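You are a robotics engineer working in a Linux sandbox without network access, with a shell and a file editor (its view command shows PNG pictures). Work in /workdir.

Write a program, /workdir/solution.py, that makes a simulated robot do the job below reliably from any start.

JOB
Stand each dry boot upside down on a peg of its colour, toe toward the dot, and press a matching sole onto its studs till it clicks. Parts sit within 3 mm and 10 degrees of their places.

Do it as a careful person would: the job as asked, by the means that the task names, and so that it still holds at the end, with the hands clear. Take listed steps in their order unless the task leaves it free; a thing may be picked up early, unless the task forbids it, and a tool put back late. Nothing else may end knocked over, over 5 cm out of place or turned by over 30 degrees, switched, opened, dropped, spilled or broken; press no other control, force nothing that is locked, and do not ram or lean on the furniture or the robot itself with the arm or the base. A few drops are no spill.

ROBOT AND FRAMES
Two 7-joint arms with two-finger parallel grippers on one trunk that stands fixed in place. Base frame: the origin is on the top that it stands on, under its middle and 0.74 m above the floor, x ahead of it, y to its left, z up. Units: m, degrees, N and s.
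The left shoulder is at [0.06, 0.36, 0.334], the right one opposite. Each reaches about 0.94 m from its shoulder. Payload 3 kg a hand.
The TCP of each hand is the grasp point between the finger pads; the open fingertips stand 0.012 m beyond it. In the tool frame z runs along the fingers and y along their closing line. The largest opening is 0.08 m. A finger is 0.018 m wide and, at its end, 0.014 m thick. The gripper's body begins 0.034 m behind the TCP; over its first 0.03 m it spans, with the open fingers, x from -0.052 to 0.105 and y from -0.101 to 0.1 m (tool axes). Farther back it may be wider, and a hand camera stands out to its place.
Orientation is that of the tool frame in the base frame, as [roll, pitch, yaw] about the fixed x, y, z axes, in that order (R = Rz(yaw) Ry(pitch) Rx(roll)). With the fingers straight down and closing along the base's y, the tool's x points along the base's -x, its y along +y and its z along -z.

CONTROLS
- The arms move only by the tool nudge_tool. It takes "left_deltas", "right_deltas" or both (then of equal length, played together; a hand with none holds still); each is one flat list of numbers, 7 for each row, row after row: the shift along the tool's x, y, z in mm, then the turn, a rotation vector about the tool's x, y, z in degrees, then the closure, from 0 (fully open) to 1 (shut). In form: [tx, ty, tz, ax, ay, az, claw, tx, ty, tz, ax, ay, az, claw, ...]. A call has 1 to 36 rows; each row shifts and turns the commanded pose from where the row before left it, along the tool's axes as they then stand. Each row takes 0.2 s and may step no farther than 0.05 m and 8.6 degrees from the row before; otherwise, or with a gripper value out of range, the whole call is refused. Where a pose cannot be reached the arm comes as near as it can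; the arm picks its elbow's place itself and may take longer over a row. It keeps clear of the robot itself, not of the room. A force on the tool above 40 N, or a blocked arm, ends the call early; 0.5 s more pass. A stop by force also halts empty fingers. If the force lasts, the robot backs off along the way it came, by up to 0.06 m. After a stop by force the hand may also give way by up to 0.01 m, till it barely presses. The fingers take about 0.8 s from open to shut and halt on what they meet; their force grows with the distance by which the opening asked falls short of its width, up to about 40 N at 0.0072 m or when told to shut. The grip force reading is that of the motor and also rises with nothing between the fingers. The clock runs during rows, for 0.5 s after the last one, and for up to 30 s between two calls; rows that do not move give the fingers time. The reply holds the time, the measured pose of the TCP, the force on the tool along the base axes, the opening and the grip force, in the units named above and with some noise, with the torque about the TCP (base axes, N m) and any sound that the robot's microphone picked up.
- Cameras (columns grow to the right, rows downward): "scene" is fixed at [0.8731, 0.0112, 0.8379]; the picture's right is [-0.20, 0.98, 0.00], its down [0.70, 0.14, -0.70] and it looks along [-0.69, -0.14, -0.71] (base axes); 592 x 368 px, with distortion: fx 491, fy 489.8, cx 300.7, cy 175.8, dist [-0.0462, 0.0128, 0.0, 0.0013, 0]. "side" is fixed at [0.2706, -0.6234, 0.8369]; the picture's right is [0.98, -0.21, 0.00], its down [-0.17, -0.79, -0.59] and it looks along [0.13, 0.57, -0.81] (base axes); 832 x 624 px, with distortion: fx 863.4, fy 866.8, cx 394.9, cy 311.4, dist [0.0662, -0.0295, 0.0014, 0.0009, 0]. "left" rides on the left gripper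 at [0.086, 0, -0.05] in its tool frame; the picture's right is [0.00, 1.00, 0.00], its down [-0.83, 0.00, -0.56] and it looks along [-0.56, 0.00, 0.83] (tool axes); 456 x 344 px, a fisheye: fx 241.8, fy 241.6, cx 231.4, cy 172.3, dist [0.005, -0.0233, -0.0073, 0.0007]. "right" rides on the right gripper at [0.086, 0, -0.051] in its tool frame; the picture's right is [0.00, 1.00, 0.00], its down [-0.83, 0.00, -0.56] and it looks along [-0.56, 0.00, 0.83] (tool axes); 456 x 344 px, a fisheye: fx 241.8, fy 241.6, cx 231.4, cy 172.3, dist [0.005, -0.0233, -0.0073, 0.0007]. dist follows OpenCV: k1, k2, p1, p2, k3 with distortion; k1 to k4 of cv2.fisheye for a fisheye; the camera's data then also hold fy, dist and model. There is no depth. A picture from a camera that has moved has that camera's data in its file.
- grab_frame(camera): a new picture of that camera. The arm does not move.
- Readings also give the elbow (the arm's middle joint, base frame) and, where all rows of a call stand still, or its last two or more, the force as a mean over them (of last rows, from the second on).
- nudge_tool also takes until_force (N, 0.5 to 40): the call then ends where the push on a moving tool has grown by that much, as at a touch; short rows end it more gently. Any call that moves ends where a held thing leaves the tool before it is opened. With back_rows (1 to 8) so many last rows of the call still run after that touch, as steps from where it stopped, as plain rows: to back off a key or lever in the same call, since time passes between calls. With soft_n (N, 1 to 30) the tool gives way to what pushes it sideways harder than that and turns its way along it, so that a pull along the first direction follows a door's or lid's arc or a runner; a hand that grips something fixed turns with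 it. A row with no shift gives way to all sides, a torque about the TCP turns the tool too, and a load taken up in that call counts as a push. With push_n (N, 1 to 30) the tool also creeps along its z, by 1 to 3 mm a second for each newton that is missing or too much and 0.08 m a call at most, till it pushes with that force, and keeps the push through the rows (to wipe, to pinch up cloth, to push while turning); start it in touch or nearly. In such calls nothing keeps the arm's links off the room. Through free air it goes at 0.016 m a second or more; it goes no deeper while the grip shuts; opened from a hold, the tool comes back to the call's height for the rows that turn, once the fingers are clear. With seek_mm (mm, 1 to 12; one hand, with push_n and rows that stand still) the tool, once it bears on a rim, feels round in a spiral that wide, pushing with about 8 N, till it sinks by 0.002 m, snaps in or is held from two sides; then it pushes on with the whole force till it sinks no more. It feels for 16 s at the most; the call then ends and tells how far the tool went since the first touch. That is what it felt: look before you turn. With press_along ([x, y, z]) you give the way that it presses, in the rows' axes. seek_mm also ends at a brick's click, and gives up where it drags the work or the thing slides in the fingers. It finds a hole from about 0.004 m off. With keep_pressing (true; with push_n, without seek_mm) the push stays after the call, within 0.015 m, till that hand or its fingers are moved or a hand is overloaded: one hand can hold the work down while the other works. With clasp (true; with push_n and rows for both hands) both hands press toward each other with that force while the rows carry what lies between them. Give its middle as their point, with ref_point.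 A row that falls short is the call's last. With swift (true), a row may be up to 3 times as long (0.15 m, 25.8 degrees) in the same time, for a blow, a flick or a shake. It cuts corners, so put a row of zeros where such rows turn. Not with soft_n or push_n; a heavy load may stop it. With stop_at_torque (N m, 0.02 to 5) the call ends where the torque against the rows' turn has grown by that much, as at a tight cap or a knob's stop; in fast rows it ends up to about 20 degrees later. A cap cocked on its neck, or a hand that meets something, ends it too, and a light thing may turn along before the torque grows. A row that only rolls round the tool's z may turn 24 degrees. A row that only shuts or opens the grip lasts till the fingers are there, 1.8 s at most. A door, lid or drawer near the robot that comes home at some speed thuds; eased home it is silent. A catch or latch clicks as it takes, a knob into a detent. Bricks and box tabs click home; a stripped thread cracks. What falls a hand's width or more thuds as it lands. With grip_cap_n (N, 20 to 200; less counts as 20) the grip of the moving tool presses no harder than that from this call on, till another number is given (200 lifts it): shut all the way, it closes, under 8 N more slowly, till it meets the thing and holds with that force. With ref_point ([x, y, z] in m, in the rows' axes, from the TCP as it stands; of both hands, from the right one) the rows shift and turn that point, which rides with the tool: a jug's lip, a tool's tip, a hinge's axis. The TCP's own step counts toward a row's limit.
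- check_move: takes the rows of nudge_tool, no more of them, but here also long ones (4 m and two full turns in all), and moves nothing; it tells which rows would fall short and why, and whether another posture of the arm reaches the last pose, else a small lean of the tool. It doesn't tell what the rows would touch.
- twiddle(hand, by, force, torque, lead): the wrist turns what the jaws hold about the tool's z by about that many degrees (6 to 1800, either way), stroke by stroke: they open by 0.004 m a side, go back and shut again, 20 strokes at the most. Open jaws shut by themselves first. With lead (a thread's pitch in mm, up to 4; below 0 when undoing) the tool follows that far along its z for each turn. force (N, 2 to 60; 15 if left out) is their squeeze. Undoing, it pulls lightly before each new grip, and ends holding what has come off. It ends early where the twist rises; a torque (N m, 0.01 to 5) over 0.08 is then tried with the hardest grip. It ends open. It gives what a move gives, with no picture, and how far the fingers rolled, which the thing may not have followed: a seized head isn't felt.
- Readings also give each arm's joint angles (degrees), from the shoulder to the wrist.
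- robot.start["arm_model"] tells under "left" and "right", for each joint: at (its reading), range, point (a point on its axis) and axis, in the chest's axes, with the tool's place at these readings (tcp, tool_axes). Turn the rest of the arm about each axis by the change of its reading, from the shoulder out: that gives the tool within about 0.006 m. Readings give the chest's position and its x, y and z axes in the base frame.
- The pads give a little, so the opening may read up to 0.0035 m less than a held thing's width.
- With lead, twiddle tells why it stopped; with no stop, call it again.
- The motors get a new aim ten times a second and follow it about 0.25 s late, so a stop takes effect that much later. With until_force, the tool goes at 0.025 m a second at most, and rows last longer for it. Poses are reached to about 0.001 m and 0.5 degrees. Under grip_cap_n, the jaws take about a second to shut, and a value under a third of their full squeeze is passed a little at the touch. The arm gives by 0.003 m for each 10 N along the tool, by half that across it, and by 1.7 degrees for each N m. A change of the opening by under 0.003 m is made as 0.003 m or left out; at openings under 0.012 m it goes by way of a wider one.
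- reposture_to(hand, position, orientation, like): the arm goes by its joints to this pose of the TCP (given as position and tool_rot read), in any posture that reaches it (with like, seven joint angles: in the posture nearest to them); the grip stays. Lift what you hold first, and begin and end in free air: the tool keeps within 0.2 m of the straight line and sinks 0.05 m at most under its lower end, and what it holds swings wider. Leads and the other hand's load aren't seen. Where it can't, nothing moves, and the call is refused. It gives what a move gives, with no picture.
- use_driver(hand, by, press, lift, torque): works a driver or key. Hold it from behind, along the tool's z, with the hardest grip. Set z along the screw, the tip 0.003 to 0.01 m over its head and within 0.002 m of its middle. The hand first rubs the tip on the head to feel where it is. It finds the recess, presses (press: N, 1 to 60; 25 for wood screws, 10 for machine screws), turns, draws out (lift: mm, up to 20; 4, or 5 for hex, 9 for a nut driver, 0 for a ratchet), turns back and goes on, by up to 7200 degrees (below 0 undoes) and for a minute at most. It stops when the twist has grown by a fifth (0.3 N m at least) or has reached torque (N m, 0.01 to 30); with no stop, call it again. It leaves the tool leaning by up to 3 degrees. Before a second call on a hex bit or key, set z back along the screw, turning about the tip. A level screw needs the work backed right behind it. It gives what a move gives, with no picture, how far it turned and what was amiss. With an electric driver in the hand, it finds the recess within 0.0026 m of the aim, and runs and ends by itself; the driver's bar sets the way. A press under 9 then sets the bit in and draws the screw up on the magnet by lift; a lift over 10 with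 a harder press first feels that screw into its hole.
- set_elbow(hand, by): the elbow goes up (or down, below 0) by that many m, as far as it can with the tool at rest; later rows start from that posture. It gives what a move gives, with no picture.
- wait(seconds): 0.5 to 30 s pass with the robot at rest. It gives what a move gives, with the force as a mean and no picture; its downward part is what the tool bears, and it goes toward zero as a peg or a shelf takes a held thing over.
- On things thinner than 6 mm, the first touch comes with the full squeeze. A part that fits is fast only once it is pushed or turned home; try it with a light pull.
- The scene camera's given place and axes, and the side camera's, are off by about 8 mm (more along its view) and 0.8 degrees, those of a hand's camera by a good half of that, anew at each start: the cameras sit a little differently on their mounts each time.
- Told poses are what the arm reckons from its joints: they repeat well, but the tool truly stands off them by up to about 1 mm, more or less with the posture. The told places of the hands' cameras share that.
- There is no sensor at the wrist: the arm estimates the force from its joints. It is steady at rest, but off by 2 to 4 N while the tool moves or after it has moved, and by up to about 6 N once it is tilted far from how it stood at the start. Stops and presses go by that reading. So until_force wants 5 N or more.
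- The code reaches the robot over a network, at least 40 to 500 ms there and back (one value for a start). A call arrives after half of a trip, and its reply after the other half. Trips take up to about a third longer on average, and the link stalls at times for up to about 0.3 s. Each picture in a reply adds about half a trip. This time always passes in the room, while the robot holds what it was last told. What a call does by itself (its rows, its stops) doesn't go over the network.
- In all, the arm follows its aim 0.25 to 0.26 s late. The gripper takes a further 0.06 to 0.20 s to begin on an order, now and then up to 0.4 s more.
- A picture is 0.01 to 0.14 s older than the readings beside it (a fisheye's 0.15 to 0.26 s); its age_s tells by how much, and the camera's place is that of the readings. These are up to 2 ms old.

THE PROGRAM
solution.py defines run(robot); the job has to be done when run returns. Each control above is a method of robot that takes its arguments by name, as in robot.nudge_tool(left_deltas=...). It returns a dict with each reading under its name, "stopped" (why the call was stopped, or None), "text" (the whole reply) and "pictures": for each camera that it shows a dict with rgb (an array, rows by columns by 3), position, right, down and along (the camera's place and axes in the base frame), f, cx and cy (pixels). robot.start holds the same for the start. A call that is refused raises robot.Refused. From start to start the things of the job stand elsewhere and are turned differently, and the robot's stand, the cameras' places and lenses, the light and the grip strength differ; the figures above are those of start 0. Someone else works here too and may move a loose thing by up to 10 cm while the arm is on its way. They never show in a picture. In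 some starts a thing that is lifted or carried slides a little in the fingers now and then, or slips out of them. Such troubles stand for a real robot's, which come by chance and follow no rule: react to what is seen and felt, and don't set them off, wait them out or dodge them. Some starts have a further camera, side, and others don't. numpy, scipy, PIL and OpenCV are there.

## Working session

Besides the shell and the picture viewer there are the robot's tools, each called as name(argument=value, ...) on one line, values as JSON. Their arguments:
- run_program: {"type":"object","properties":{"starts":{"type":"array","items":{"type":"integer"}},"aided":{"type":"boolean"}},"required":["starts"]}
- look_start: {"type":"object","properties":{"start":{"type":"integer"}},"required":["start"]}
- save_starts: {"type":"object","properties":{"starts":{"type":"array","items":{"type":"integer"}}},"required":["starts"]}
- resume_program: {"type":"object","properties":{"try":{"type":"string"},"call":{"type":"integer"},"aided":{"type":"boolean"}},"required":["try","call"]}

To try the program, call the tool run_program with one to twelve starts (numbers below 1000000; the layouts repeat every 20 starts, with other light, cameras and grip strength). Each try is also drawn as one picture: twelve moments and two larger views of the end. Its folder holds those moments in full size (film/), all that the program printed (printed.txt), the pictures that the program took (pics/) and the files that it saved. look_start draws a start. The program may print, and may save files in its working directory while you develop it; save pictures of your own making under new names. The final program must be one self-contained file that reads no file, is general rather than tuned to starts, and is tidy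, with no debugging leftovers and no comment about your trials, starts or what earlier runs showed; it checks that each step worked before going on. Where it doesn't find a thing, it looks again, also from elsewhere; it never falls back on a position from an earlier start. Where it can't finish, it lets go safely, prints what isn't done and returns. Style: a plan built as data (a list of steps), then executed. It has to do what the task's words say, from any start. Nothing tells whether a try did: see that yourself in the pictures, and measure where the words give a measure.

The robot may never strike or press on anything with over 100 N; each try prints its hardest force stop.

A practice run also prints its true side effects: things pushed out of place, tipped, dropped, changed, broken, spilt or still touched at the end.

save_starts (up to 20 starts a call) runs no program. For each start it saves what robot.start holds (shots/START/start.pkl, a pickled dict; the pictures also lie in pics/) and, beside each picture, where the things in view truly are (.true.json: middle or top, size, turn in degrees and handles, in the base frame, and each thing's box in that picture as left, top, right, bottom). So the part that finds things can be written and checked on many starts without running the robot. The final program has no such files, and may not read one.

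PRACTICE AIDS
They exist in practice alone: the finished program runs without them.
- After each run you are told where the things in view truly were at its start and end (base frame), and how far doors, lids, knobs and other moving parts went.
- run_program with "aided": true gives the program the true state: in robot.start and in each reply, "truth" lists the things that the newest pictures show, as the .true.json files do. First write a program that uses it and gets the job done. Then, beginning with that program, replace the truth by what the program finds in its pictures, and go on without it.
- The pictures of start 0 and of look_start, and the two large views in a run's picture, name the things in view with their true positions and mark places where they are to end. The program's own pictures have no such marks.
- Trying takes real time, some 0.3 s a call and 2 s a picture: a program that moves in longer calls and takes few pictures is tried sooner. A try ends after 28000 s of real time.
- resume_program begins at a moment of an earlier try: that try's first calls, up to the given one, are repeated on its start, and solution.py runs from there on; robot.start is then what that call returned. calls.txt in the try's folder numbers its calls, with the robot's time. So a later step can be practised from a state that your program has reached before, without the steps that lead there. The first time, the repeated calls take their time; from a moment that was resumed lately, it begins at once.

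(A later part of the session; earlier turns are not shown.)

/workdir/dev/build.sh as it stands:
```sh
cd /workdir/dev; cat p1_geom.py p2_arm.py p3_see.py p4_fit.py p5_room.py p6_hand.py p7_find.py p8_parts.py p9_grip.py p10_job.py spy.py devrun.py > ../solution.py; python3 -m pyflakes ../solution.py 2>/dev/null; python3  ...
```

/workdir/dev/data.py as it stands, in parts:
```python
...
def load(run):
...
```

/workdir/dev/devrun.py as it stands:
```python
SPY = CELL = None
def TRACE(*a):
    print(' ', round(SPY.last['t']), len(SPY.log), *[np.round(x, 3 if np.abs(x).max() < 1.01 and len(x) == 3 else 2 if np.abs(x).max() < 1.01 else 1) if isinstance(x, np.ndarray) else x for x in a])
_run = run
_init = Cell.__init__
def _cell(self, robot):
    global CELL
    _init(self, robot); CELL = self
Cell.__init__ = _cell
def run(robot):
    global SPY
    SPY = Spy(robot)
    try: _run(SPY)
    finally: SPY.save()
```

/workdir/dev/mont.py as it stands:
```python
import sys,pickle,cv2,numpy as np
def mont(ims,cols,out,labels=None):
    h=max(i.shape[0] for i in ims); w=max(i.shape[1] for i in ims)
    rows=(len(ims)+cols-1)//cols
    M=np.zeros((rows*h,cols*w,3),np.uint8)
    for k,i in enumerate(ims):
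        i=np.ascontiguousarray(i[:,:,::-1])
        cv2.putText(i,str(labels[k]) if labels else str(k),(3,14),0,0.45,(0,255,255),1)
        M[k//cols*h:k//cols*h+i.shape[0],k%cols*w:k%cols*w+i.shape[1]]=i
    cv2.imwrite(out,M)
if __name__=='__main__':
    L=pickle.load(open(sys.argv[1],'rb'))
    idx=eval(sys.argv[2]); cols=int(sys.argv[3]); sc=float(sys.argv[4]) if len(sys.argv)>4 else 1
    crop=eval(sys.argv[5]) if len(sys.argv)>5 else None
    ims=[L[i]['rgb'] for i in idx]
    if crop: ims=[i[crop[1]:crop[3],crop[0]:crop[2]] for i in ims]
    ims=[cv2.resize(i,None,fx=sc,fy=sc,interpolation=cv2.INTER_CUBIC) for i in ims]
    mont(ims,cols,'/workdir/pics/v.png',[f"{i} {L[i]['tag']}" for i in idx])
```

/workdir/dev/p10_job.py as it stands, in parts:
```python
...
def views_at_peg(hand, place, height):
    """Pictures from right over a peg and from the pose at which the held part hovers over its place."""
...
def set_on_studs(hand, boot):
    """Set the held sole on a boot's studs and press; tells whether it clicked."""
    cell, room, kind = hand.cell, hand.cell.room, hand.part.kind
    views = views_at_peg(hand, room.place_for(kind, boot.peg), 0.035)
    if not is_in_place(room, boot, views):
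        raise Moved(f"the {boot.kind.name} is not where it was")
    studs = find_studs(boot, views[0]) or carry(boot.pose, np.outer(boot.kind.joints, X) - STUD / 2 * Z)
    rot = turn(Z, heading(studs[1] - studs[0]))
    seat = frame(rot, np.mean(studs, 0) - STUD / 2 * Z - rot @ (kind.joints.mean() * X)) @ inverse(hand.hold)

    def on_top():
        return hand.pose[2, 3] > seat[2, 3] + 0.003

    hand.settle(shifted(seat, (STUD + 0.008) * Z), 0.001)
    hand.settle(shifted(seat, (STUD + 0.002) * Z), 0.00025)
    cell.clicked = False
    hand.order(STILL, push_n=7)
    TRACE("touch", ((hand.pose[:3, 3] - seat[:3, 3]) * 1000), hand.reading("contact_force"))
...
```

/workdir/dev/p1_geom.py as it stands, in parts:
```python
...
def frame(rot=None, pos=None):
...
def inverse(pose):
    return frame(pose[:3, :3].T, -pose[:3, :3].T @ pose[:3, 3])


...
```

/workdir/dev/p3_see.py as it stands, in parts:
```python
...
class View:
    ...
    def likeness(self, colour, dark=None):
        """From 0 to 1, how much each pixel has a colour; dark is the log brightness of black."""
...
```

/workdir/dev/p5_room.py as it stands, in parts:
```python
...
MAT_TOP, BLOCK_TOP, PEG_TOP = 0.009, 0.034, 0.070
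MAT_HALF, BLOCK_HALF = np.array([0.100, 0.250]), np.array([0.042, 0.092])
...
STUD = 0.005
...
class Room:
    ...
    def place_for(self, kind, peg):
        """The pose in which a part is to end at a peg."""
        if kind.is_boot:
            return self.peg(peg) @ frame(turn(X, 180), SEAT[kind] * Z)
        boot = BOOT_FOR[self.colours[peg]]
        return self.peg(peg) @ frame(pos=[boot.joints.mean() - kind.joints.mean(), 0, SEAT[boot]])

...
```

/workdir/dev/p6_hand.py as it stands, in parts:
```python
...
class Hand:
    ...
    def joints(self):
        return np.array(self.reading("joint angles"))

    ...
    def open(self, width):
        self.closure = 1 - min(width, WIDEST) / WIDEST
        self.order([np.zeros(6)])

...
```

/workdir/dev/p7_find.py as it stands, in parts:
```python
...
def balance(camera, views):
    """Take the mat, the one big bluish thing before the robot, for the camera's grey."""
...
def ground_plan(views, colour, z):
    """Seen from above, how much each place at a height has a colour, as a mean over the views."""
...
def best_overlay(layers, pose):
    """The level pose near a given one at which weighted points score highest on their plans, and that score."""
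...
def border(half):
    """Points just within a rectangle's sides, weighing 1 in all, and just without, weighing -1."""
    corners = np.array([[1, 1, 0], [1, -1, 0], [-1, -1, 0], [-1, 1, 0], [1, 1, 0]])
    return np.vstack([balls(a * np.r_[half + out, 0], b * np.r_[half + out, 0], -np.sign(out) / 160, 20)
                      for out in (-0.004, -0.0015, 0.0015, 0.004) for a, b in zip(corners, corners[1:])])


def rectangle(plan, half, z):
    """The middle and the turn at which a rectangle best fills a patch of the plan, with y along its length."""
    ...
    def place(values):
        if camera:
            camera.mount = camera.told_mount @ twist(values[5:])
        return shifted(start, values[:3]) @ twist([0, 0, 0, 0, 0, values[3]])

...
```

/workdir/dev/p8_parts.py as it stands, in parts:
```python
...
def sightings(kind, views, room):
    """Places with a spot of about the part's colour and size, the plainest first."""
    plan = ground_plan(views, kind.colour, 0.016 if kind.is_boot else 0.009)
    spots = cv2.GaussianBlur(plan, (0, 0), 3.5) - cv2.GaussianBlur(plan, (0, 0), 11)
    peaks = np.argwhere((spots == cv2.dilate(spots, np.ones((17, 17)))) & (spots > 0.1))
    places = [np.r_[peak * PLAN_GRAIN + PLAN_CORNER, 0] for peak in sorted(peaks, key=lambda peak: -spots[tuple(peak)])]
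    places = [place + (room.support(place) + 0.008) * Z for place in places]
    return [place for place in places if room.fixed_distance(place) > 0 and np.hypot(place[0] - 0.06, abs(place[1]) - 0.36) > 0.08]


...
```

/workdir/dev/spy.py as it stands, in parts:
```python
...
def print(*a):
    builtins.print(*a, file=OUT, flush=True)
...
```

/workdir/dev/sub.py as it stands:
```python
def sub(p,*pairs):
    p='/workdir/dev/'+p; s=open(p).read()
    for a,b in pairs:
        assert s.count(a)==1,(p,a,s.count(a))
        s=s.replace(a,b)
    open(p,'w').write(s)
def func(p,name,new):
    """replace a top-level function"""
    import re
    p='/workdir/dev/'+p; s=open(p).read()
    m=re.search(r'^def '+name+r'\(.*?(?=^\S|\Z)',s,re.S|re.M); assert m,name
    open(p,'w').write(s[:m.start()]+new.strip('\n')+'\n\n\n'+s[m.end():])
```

```bash
cd /workdir; cat runs/014_start{1,2,5,7,8,9,0}/trace.txt | grep -B2 -A3 " touch " | grep "in place .* boot\|touch\|SEEK\|push" | awk '{$1="";$2="";print}' | sed 's/in place//; s/  */ /g' | awk '/boot/{printf "\n"} {printf "%s |", $0}' | cut -c1-260; grep -n "mat was not" -B3 -A8 runs/014_start7/trace.txt | cut -c1-200
```

```text
 pink boot 0.57 [ 0.4 0.4 0.9 -0.3 -1. 1.6] | touch [ 0.5 -0.2 2. ] [0.6, 0.0, 6.6] | push 19 True [ 0.966 -0.433 0.255] [0.6, 2.6, 13.7] |
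 pink boot 0.68 [-0. 0.8 0. -0.1 -0.5 1.7] | touch [0.7 0.5 1.2] [0.2, -1.2, 7.1] | push 25 True [ 2. 0.5 -0.7] [2.1, -4.4, 18.9] |
 blue boot 0.57 [ 2. 1.4 -0. 0.9 -3.8 -0.1] | touch [0.9 0.9 1.3] [0.6, -0.5, 6.6] | push 25 True [ 2. 1.3 -1.5] [2.5, -4.9, 19.2] |
 blue boot 0.58 [ 1.1 1.2 -1. 1.2 -3.3 0.6] | touch [0.645 0.211 0.595] [0.1, -0.9, 8.0] | push 19 True [ 1.2 0.5 -1.4] [2.0, -1.7, 10.8] |
 pink boot 0.56 [-0.51 -0.33 0.77 -0.05 -0.95 -0.15] | touch [ 0.6 -0.3 1.6] [-0.3, 0.5, 5.8] | push 19 True [ 0.925 -0.272 -0.115] [2.0, 3.6, 12.0] |
 pink boot 0.64 [-2.5 -0.4 0.6 -1.5 -0.5 0.5] | touch [0.3 0.7 1.7] [1.5, -2.4, 6.2] | push 25 True [ 1.3 0.9 -0.6] [1.1, -5.9, 18.6] |
 blue boot 0.53 [ 2.2 -0.7 1.7 -0.4 -5.2 0.6] | touch [ 0.4 -0.8 3.8] [0.1, 1.0, 6.4] | SEEK [-0.4 0.7 3.1] [2.7, 0.7, 5.1] | push 13 False [-0.4 0.7 3.1] [2.7, 0.7, 5.1] |
 blue boot 0.53 [ 1.6 -0.2 0.6 0.3 -4.7 -0.3] | touch [ 1.1 -0.4 0.8] [0.2, 1.3, 7.6] | push 25 True [ 2.9 -0.7 -1.5] [2.6, 5.2, 18.5] |
 blue boot 0.53 [ 2.9 0.9 1.6 1.2 -6.1 1.4] | touch [-0.3 -0.9 3.4] [0.9, 2.6, 6.9] | SEEK [-0.5 -0.4 2.4] [1.0, 1.0, 7.0] | push 19 True [-0.2 -0.3 1.2] [2.0, 4.5, 14.0] |
 pink boot 0.47 [ 2.5 -0.4 0.1 1.2 -2.9 1.7] | touch [ 0.159 -0.291 0.947] [0.2, 2.3, 6.9] | push 19 True [ 0.259 0.309 -0.353] [-1.5, 4.2, 13.1] |
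 pink boot 0.6 [ 2. -2.1 0.3 -1. -2.4 1.5] | touch [1.1 1.3 1.2] [-0.6, -2.7, 7.5] | push 19 True [ 1.2 0.3 -0.1] [-1.8, -4.5, 12.9] |
 blue boot 0.54 [ 0.6 -1.5 0.8 0.4 -3.5 1.9] | touch [1.2 1.1 1.6] [1.0, 0.0, 7.6] | push 19 True [1.5 1. 0.2] [0.2, -2.9, 11.5] |
 blue boot 0.48 [ 1.4 -0.1 0.6 0.4 -3.3 -1.3] | touch [ 0.2 -0.7 2.7] [-0.7, 2.3, 7.4] | push 25 True [ 1.5 -0.9 -0.5] [0.4, 6.8, 19.9] |
 pink boot 0.62 [ 1.3 -0.5 0.9 -1.8 -4.5 2.1] | touch [-0. -0.5 3.1] [-2.8, 0.2, 6.5] | SEEK [-1.3 -2.9 3.8] [0.5, 2.0, 1.2] | push 13 False [-1.3 -2.9 3.8] [0.5, 2.0, 1.2] |
 pink boot 0.62 [ 0.5 0.8 0.6 0.7 -2.5 4. ] | touch [ 0.5 -0.8 1.4] [0.2, -1.6, 6.9] | push 19 True [ 1.2 -1. -0.2] [2.0, 4.2, 13.3] |
 pink boot 0.61 [-0.6 -0.2 0.7 -1. -0.1 1.9] | touch [ 0.6 -0.4 2.4] [0.2, 1.2, 7.2] | push 30 True [ 2. -1.1 -0.8] [3.8, 4.3, 25.1] |
 blue boot 0.6 [ 2.2 1. 1.2 0.9 -4.7 0.8] | touch [-0.2 -0.2 3.2] [0.0, 0.9, 6.7] | SEEK [-1.6 -0.3 2.3] [-1.0, 1.1, -0.2] | push 13 True [-1.6 -0.3 2.3] [-1.0, 1.1, -0.2] |
 blue boot 0.59 [ 2.5 0.7 1.5 -0. -4.9 -0.1] | touch [ 0.1 -1.2 3.5] [-1.0, -0.3, 7.3] | SEEK [-0.7 0.4 2.8] [2.5, -2.4, 7.5] | push 25 True [ 0.509 -0.265 0.717] [4.7, 0.7, 17.7] |
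 pink boot 0.67 [ 1.5 -0.5 0.7 0.9 -1.4 0.9] | touch [0.6 0.1 1.3] [-1.8, -4.4, 5.6] | push 25 True [ 1.8 0.6 -0.9] [-0.7, -3.2, 17.3] |
 pink boot 0.61 [ 2.2 -0.6 0.9 -0.7 -3.9 1. ] | touch [-0.6 -0.5 1.8] [-2.3, -0.5, 6.4] | push 19 True [-0.112 -0.448 0.471] [-3.3, 3.0, 11.6] |
 blue boot 0.6 [ 1.1 -1.2 -0.2 -0.6 -2.7 1. ] | touch [ 0.293 -0.35 0.912] [-1.5, -2.3, 6.7] | push 25 True [ 1.3 0. -1.1] [-0.1, -5.3, 18.5] |
 blue boot 0.59 [ 2.4 -0.6 1.9 0.3 -5.5 0.6] | touch [0. 0. 2.3] [-0.6, -3.1, 7.1] | push 25 True [ 1.2 0.8 -0.3] [0.8, -6.3, 19.2] |
 pink boot 0.67 [ 0.8 -0.4 0.6 0.5 -4.1 0.6] | touch [0.4 0.3 2.1] [-2.1, -2.8, 8.9] | push 30 True [ 1.2 0.9 -0.5] [-1.6, -4.6, 22.4] |
 pink boot 0.6 [-0.1 -0.9 0.5 -1.1 -2.1 1.1] | touch [0.2 0.6 7.1] [-2.2, 0.0, 7.1] | SEEK [-2.2 0.3 2.6] [-1.8, -0.7, 1.8] | push 13 True [-2.2 0.3 2.6] [-1.8, -0.7, 1.8] |
 blue boot 0.53 [ 1.2 -1.5 0.3 -1.6 -3.9 0.2] | touch [ 0.1 -0.5 1.9] [-2.7, 0.5, 6.2] | push 25 True [ 1.4 -1.6 -0.5] [-1.1, 2.1, 18.6] |
 blue boot 0.56 [ 1.3 -0. 0.5 0.6 -3.8 1.7] | touch [ 0.4 -1.1 1.7] [0.0, 2.6, 6.5] | push 25 True [ 1.7 -1. -1. ] [1.9, 5.7, 17.9] |
 pink boot 0.61 [ 0.69 -0.39 0.59 0.86 -0.12 0.07] | touch [ 1.4 -0.9 1.6] [0.9, 0.8, 6.7] | push 25 True [ 2. -0.7 -0.9] [4.0, 3.1, 15.2] |
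 blue boot 0.52 [ 2.5 -1. 0.9 -1. -4.1 1.5] | touch [ 0.5 -1. 2. ] [0.9, -0.3, 8.4] | push 19 True [ 0.6 -1.1 0.2] [1.4, 2.9, 13.0] |
 blue boot 0.55 [ 2.7 -1. 0.1 -1.8 -4.6 0.1] | touch [ 0.6 -1. 0.9] [0.9, 2.0, 6.9] | push 25 True [ 1.7 -1.4 -1.8] [1.9, 3.9, 18.0] |
 pink boot 0.72 [ 1.2 0.2 -0.6 0.2 -4. -0.4] |
1:find the block and the parts: the mat was not found
2-  98 22 cal right 6 0.88 [227.1 -99.8  34.4]
3-  126 28 cal left 6 0.86 [ 227.  -100.8   33.6]
4-  155 30 plan pink boot 0.8 [0.226 0.102 0.019] [ 0.02  -1.     0.015] ('right', 237, 12, (True, 2))
5-  170 32 pick 2 0.85 0.95 [-0.25  0.41  0.4  -0.36  0.13  0.93]
6-  178 33 hold right pink boot 0.58 [ 0.    0.02  0.24 -0.38 -0.06 -0.09]
7-  186 34 hold right pink boot 0.84 [-0.06  0.45  0.15  0.55  0.03  0.04]
8-  196 36 meet 2 0.54 [-0.5 -1.   1.  -1.8  0.2  2.1] [ 0.324 -0.05   0.15 ]
9-  207 37 hold left pink boot 0.89 [ 0.38 -0.03 -0.13  0.43 -0.85  0.18]
```

```bash
cd /workdir; python3 - <<'E'
import sys; sys.path.insert(0,'/workdir/dev')
from sub import *
sub('p10_job.py',('''    seat = frame(rot, np.mean(studs, 0) - STUD / 2 * Z - rot @ (kind.joints.mean() * X)) @ inverse(hand.hold)
''','''    middle = np.r_[np.mean(studs, 0)[:2], place[2, 3]]
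    seat = frame(rot, middle - rot @ (kind.joints.mean() * X)) @ inverse(hand.hold)
'''),('''    views = views_at_peg(hand, room.place_for(kind, boot.peg), 0.035)
''','''    place = room.place_for(kind, boot.peg)
    views = views_at_peg(hand, place, 0.035)
'''),('seat[2, 3] + 0.003\n','seat[2, 3] + 0.8 * STUD\n'))
E
cat > dev/t7.py <<'E'
exec(open('/workdir/dev/data.py').read())
ims=[]
for run in sorted(glob.glob('runs/014*')):
    cell,V,T=load(run[5:]); views=V[:8]
    for h in cell.hands: balance(h.camera,[v for v in views if v.camera is h.camera])
    plan = np.maximum(ground_plan(views, "mat", MAT_TOP), ground_plan(views, "blue", MAT_TOP))
    pose, score = best_overlay([(plan, border(MAT_HALF))], rectangle(plan, MAT_HALF, MAT_TOP))
    wood, blue, pink = (ground_plan(views, colour, BLOCK_TOP) for colour in ("wood", "blue", "pink"))
    marked = cv2.GaussianBlur(np.maximum(blue, pink), (0, 0), 1.5)
    spots = np.array([np.r_[centre, 0.25] for centre, _ in MARKS])
    p2, s2 = best_overlay([(wood, border(BLOCK_HALF)), (marked, spots)], rectangle(wood, BLOCK_HALF, BLOCK_TOP))
    print(run,round(score,2),pose[:2,3],round(s2,2),p2[:2,3],[h.camera.white for h in cell.hands])
    if run.endswith('7'):
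        ims=[v.rgb.astype(np.uint8) for v in views]+[cv2.resize(np.dstack([p*255]*3).astype(np.uint8),(456,344)) for p in (plan,wood)]+[np.dstack([views[i].likeness('mat')*255]*3).astype(np.uint8) for i in (0,4)]
cv2.imwrite('pics/v.png',cv2.resize(np.vstack([np.hstack(ims[i:i+4]) for i in (0,4,8)]),None,fx=0.75,fy=0.75,interpolation=cv2.INTER_AREA)[...,::-1])
E
python3 dev/t7.py
```

```text
runs/014_start0 0.43 [ 0.274 -0.048] 1.16 [ 0.228 -0.048] [array([-0.0461,  0.0651], dtype=float32), array([-0.0328,  0.0564], dtype=float32)]
runs/014_start1 0.47 [ 0.371  -0.0465] 1.34 [ 0.3255 -0.0455] [array([-0.0248,  0.0961], dtype=float32), array([-0.0036,  0.0668], dtype=float32)]
runs/014_start2 0.41 [ 0.277  -0.0005] 1.32 [0.23   0.0015] [array([-0.0462,  0.065 ], dtype=float32), array([-0.051 ,  0.0734], dtype=float32)]
runs/014_start3 0.55 [0.2735 0.0505] 1.22 [0.226 0.05 ] [array([-0.0424,  0.0269], dtype=float32), array([-0.0357,  0.0187], dtype=float32)]
runs/014_start5 0.45 [0.3755 0.001 ] 1.06 [0.3315 0.0035] [array([-0.0328,  0.0735], dtype=float32), array([-0.037 ,  0.0571], dtype=float32)]
runs/014_start7 0.3 [ 0.2685 -0.0915] 0.94 [ 0.232 -0.094] [array([-0.0501,  0.0862], dtype=float32), array([-0.0463,  0.078 ], dtype=float32)]
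runs/014_start8 0.59 [0.3275 0.    ] 1.43 [0.28 0.  ] [array([-0.037 ,  0.0827], dtype=float32), array([-0.0374,  0.0757], dtype=float32)]
runs/014_start9 0.55 [0.3225 0.0025] 1.36 [0.2775 0.004 ] [array([-0.0024,  0.0384], dtype=float32), array([0.0249, 0.0342], dtype=float32)]
```

View /workdir/pics/v.png

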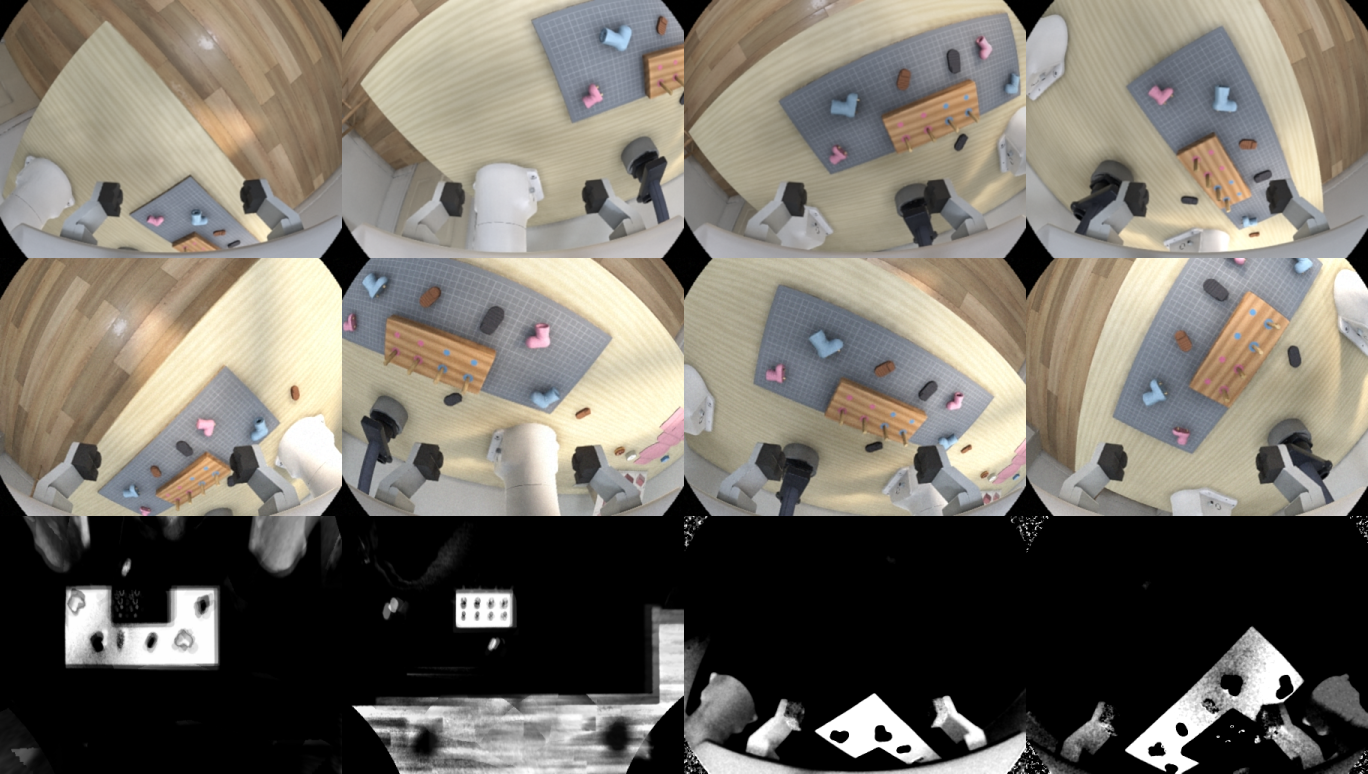

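```bash
cd /workdir; wc -l dev/p*.py dev/spy.py dev/devrun.py; cat dev/build.sh; cat dev/p1_geom.py dev/p2_arm.py
```

```text
  482 dev/p10_job.py
  104 dev/p1_geom.py
  124 dev/p2_arm.py
  138 dev/p3_see.py
  145 dev/p4_fit.py
  261 dev/p5_room.py
  211 dev/p6_hand.py
  140 dev/p7_find.py
  116 dev/p8_parts.py
  205 dev/p9_grip.py
   37 dev/spy.py
   14 dev/devrun.py
 1977 total
cd /workdir/dev; cat p1_geom.py p2_arm.py p3_see.py p4_fit.py p5_room.py p6_hand.py p7_find.py p8_parts.py p9_grip.py p10_job.py spy.py devrun.py > ../solution.py; python3 -m pyflakes ../solution.py 2>/dev/null; python3 -c "exec(open('/workdir/solution.py').read())"
import collections
import contextlib
import functools
import itertools
import math

import cv2
import numpy as np
from scipy.ndimage import convolve1d, gaussian_filter1d
from scipy.optimize import least_squares
from scipy.spatial.distance import cdist
from scipy.spatial.transform import Rotation

X, Y, Z = np.eye(3)
DOWN = np.diag([-1.0, 1.0, -1.0])
HANDS = ("left", "right")


def unit(v):
    return v / (np.linalg.norm(v, axis=-1, keepdims=True) + 1e-12)


def turn(axis, degrees):
    """Rotation matrix (or a stack of them) about one axis."""
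    return Rotation.from_rotvec(np.radians(degrees)[..., None] * np.asarray(axis)).as_matrix()


def frame(rot=None, pos=None):
    pose = np.eye(4)
    if rot is not None:
        pose[:3, :3] = rot
    if pos is not None:
        pose[:3, 3] = pos
    return pose


def inverse(pose):
    return frame(pose[:3, :3].T, -pose[:3, :3].T @ pose[:3, 3])


def carry(pose, points):
    return np.asarray(points) @ pose[:3, :3].T + pose[:3, 3]


def shifted(pose, by):
    return frame(pos=by) @ pose


def backed(pose, distance):
    """The pose drawn back along its own z."""
    return pose @ frame(pos=-distance * Z)


def twist(six):
    return frame(Rotation.from_rotvec(six[3:]).as_matrix(), six[:3])


def untwist(pose):
    return np.r_[pose[:3, 3], Rotation.from_matrix(pose[:3, :3]).as_rotvec()]


def gap(a, b):
    """Distance (m) and angle (degrees) between two poses."""
    six = untwist(inverse(a) @ b)
    return np.linalg.norm(six[:3]), math.degrees(np.linalg.norm(six[3:]))


def heading(v):
    return math.degrees(math.atan2(v[1], v[0]))


def between(a, b, share):
    """The pose that lies a share of the way from a to b."""
    return a @ twist(share * untwist(inverse(a) @ b))


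def balls(a, b, radius, count):
    """A capsule as a row of balls: x, y, z, radius."""
    return np.c_[np.linspace(a, b, count), np.full(count, radius)]


def carry_balls(poses, outline):
    """Balls as they lie at a pose, or at each of a stack of poses."""
    places = outline[:, :3] @ np.swapaxes(poses[..., :3, :3], -1, -2) + poses[..., None, :3, 3]
    return np.concatenate([places, np.broadcast_to(outline[:, 3:], places.shape[:-1] + (1,))], -1)


def ball_distance(points, outline):
    if not len(outline):
        return np.ones(points.shape[:-1])
    return (cdist(points.reshape(-1, 3), outline[:, :3]) - outline[:, 3]).min(1).reshape(points.shape[:-1])


def box_distance(points, middle, half):
    q = np.abs(points - middle) - half
    return np.linalg.norm(np.maximum(q, 0), axis=-1) + np.minimum(q.max(axis=-1), 0)


def rod_distance(points, a, b, radius):
    a, b = np.asarray(a), np.asarray(b)
    s = np.clip((points - a) @ (b - a) / ((b - a) @ (b - a)), 0, 1)
    return np.linalg.norm(points - a - s[..., None] * (b - a), axis=-1) - radius


# ---------------------------------------------------------------- the arms

CAMERA_IN_TOOL = np.array([0.086, 0.0, -0.05])
HAND_BALLS = np.vstack([
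    balls([0, -0.083, -0.053], [0, 0.083, -0.053], 0.022, 9),
    balls([0, -0.078, -0.075], [0, 0.078, -0.075], 0.027, 7),
    balls([0, 0, -0.100], [0, 0, -0.150], 0.046, 3),
    balls([-0.034, 0, -0.052], [-0.034, 0, -0.070], 0.024, 2),
    balls([0.030, 0, -0.098], [0.072, 0, -0.074], 0.010, 3),
    balls([-0.046, -0.046, -0.124], [-0.046, 0.046, -0.124], 0.026, 2),
    balls([0, -0.086, -0.106], [0, 0.086, -0.106], 0.017, 2),
    [[0.096, 0, -0.063, 0.021]]])


def finger_balls(opening):
    tip = [(x, y, z, 0.002) for x in (-0.007, 0, 0.007) for y in (0.002, 0.012) for z in (0.010, 0.003, -0.004)]
    finger = np.array(tip + [(0, 0.011, -0.013, 0.009), (0, 0.018, -0.024, 0.010)]) + [0, opening / 2, 0, 0]
    return np.vstack([finger, finger * [1, -1, 1, 1]])


def angle_about(axis, a, b):
    """The turn about axis (degrees) that takes a toward b."""
    a = a - (a @ axis)[..., None] * axis
    b = b - (b @ axis)[..., None] * axis
    return np.degrees(np.arctan2(np.cross(a, b) @ axis, np.sum(a * b, -1)))


def two_turns(first, second, a, b, branch):
    """Angles such that turn(first) @ turn(second) @ a = b, for two square axes."""
    along_first, along_second = b @ first, a @ second
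    rest = np.sum(b * b, -1) - along_first ** 2 - along_second ** 2
    middle = (along_first[..., None] * first + along_second[..., None] * second
              + (branch * np.sqrt(np.maximum(rest, 0)))[..., None] * np.cross(first, second))
    return angle_about(first, middle, b), angle_about(second, a, middle), rest > 0


class Arm:
    """Kinematics and outline of one arm, from the model that the robot gives."""

    def __init__(self, model, chest):
        self.at = np.array(model["at"])
        self.low, self.high = np.array(model["range"]).T
        self.point = carry(chest, model["point"])
        self.axis = unit(np.array(model["axis"]) @ chest[:3, :3].T)
        axes = Rotation.from_matrix(np.array(model["tool_axes"]).T).as_matrix()
        self.tool = chest @ frame(axes, model["tcp"])
        self.shoulder, upper, elbow, self.wrist = self.point[1], self.point[2], self.point[3], self.point[4]
        forearm = self.axis[4] * np.sign(self.axis[4] @ (self.wrist - elbow))
        across, flange = -np.sign(self.shoulder[1]) * self.axis[5], self.point[6]
        back = -self.tool[:3, 2]
        self.links = [
            (1, balls(self.shoulder - 0.065 * self.axis[1], self.shoulder + 0.065 * self.axis[1], 0.062, 3)),
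            (2, balls(0.7 * self.shoulder + 0.3 * upper, 0.2 * self.shoulder + 0.8 * upper, 0.062, 4)),
            (3, balls(elbow - 0.055 * self.axis[3], elbow + 0.055 * self.axis[3], 0.058, 3)),
            (4, balls(self.wrist - 0.31 * forearm, self.wrist - 0.20 * forearm, 0.060, 3)),
            (4, balls(self.wrist - 0.17 * forearm + 0.05 * across, self.wrist - 0.05 * forearm + 0.085 * across, 0.038, 3)),
            (5, balls(self.wrist - 0.005 * across, self.wrist + 0.08 * across, 0.052, 3)),
            (5, balls(flange + 0.09 * back, flange + 0.145 * back, 0.048, 2))]
        foot = self.shoulder * [1, 1, 0]
        self.column = np.vstack([balls(foot + 0.13 * Z, foot + 0.28 * Z, 0.060, 5),
                                 balls(foot + 0.03 * Z, foot + 0.03 * Z - 0.07 * X, 0.080, 3),
                                 balls(foot + 0.08 * Z, foot + 0.07 * Z - 0.04 * X, 0.066, 2)])

    def guard_distance(self, points):
        """Distance to the zone round either arm's column that the robot keeps its hands out of."""
        foot, points = np.abs(self.shoulder) * [1, 1, 0] + 0.04 * Z, np.where(Y > 0, np.abs(points), points)
        return np.minimum(rod_distance(points, foot, foot + 0.26 * Z, 0.108), rod_distance(points, foot - 0.05 * X, foot - 0.15 * X, 0.125))

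    def joint(self, index, degrees):
        rot = turn(self.axis[index], degrees)
        pose = np.tile(np.eye(4), rot.shape[:-2] + (1, 1))
        pose[..., :3, :3] = rot
        pose[..., :3, 3] = self.point[index] - rot @ self.point[index]
        return pose

    def chain(self, joints):
        return list(itertools.accumulate(
            (self.joint(i, joints[..., i] - self.at[i]) for i in range(7)), np.matmul))

    def reach(self, joints):
        return self.chain(joints)[-1] @ self.tool

    def outline(self, joints):
        """Balls round the links, for each of a stack of postures."""
        chain = self.chain(joints)
        return np.concatenate([carry_balls(chain[index], part) for index, part in self.links], -2)

    def postures(self, pose, step=4.0):
        """All joint angles that reach a pose, sampled along the last joint."""
        last = np.arange(self.low[6], self.high[6], step) - self.at[6]
        rest = pose @ inverse(self.tool) @ self.joint(6, -last)
        wrist = rest[:, :3, :3] @ self.wrist + rest[:, :3, 3]
        a, b = self.wrist - self.point[3], self.shoulder - self.point[3]
        cosine = (a @ a + b @ b - np.sum((wrist - self.shoulder) ** 2, 1)) / (2 * np.linalg.norm(a) * np.linalg.norm(b))
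        bend = angle_about(self.axis[3], a, b) - np.degrees(np.arccos(np.clip(cosine, -1, 1)))
        seen_from_hand = np.einsum("nji,nj->ni", rest[:, :3, :3], self.shoulder - wrist)
        seen_from_forearm = turn(self.axis[3], -bend) @ b - a
        found = []
        for wrist_branch, shoulder_branch in itertools.product((1, -1), repeat=2):
            j5, j6, ok = two_turns(self.axis[4], self.axis[5], seen_from_hand, seen_from_forearm, wrist_branch)
            lower = turn(self.axis[3], bend) @ turn(self.axis[4], j5) @ turn(self.axis[5], j6)
            upper = rest[:, :3, :3] @ lower.transpose(0, 2, 1)
            j1, j2, _ = two_turns(self.axis[0], self.axis[1], np.broadcast_to(self.axis[2], wrist.shape),
                                  upper @ self.axis[2], shoulder_branch)
            roll = (turn(self.axis[0], j1) @ turn(self.axis[1], j2)).transpose(0, 2, 1) @ upper
            j3 = angle_about(self.axis[2], self.axis[1], roll @ self.axis[1])
            found.append(np.c_[j1, j2, j3, bend, j5, j6, last][ok & (np.abs(cosine) < 1)])
        middle = (self.low + self.high) / 2
        joints = (np.vstack(found) + self.at - middle + 180) % 360 - 180 + middle
        return joints[self.slack(joints) > 0]

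    def agility(self, joints):
        """How freely the tool can be moved in its worst direction; nought in a singular posture."""
        chain = np.stack(self.chain(joints), -3)
        axes = np.einsum("...jab,jb->...ja", chain[..., :3, :3], self.axis)
        points = np.einsum("...jab,jb->...ja", chain[..., :3, :3], self.point) + chain[..., :3, 3]
        tip = (chain[..., 6, :, :] @ self.tool)[..., None, :3, 3]
        return np.linalg.svd(np.concatenate([np.cross(axes, tip - points), 0.3 * axes], -1), compute_uv=False)[..., -1]

    def slack(self, joints):
        """Degrees to the nearest joint limit."""
        return np.minimum(joints - self.low, self.high - joints).min(-1)
```

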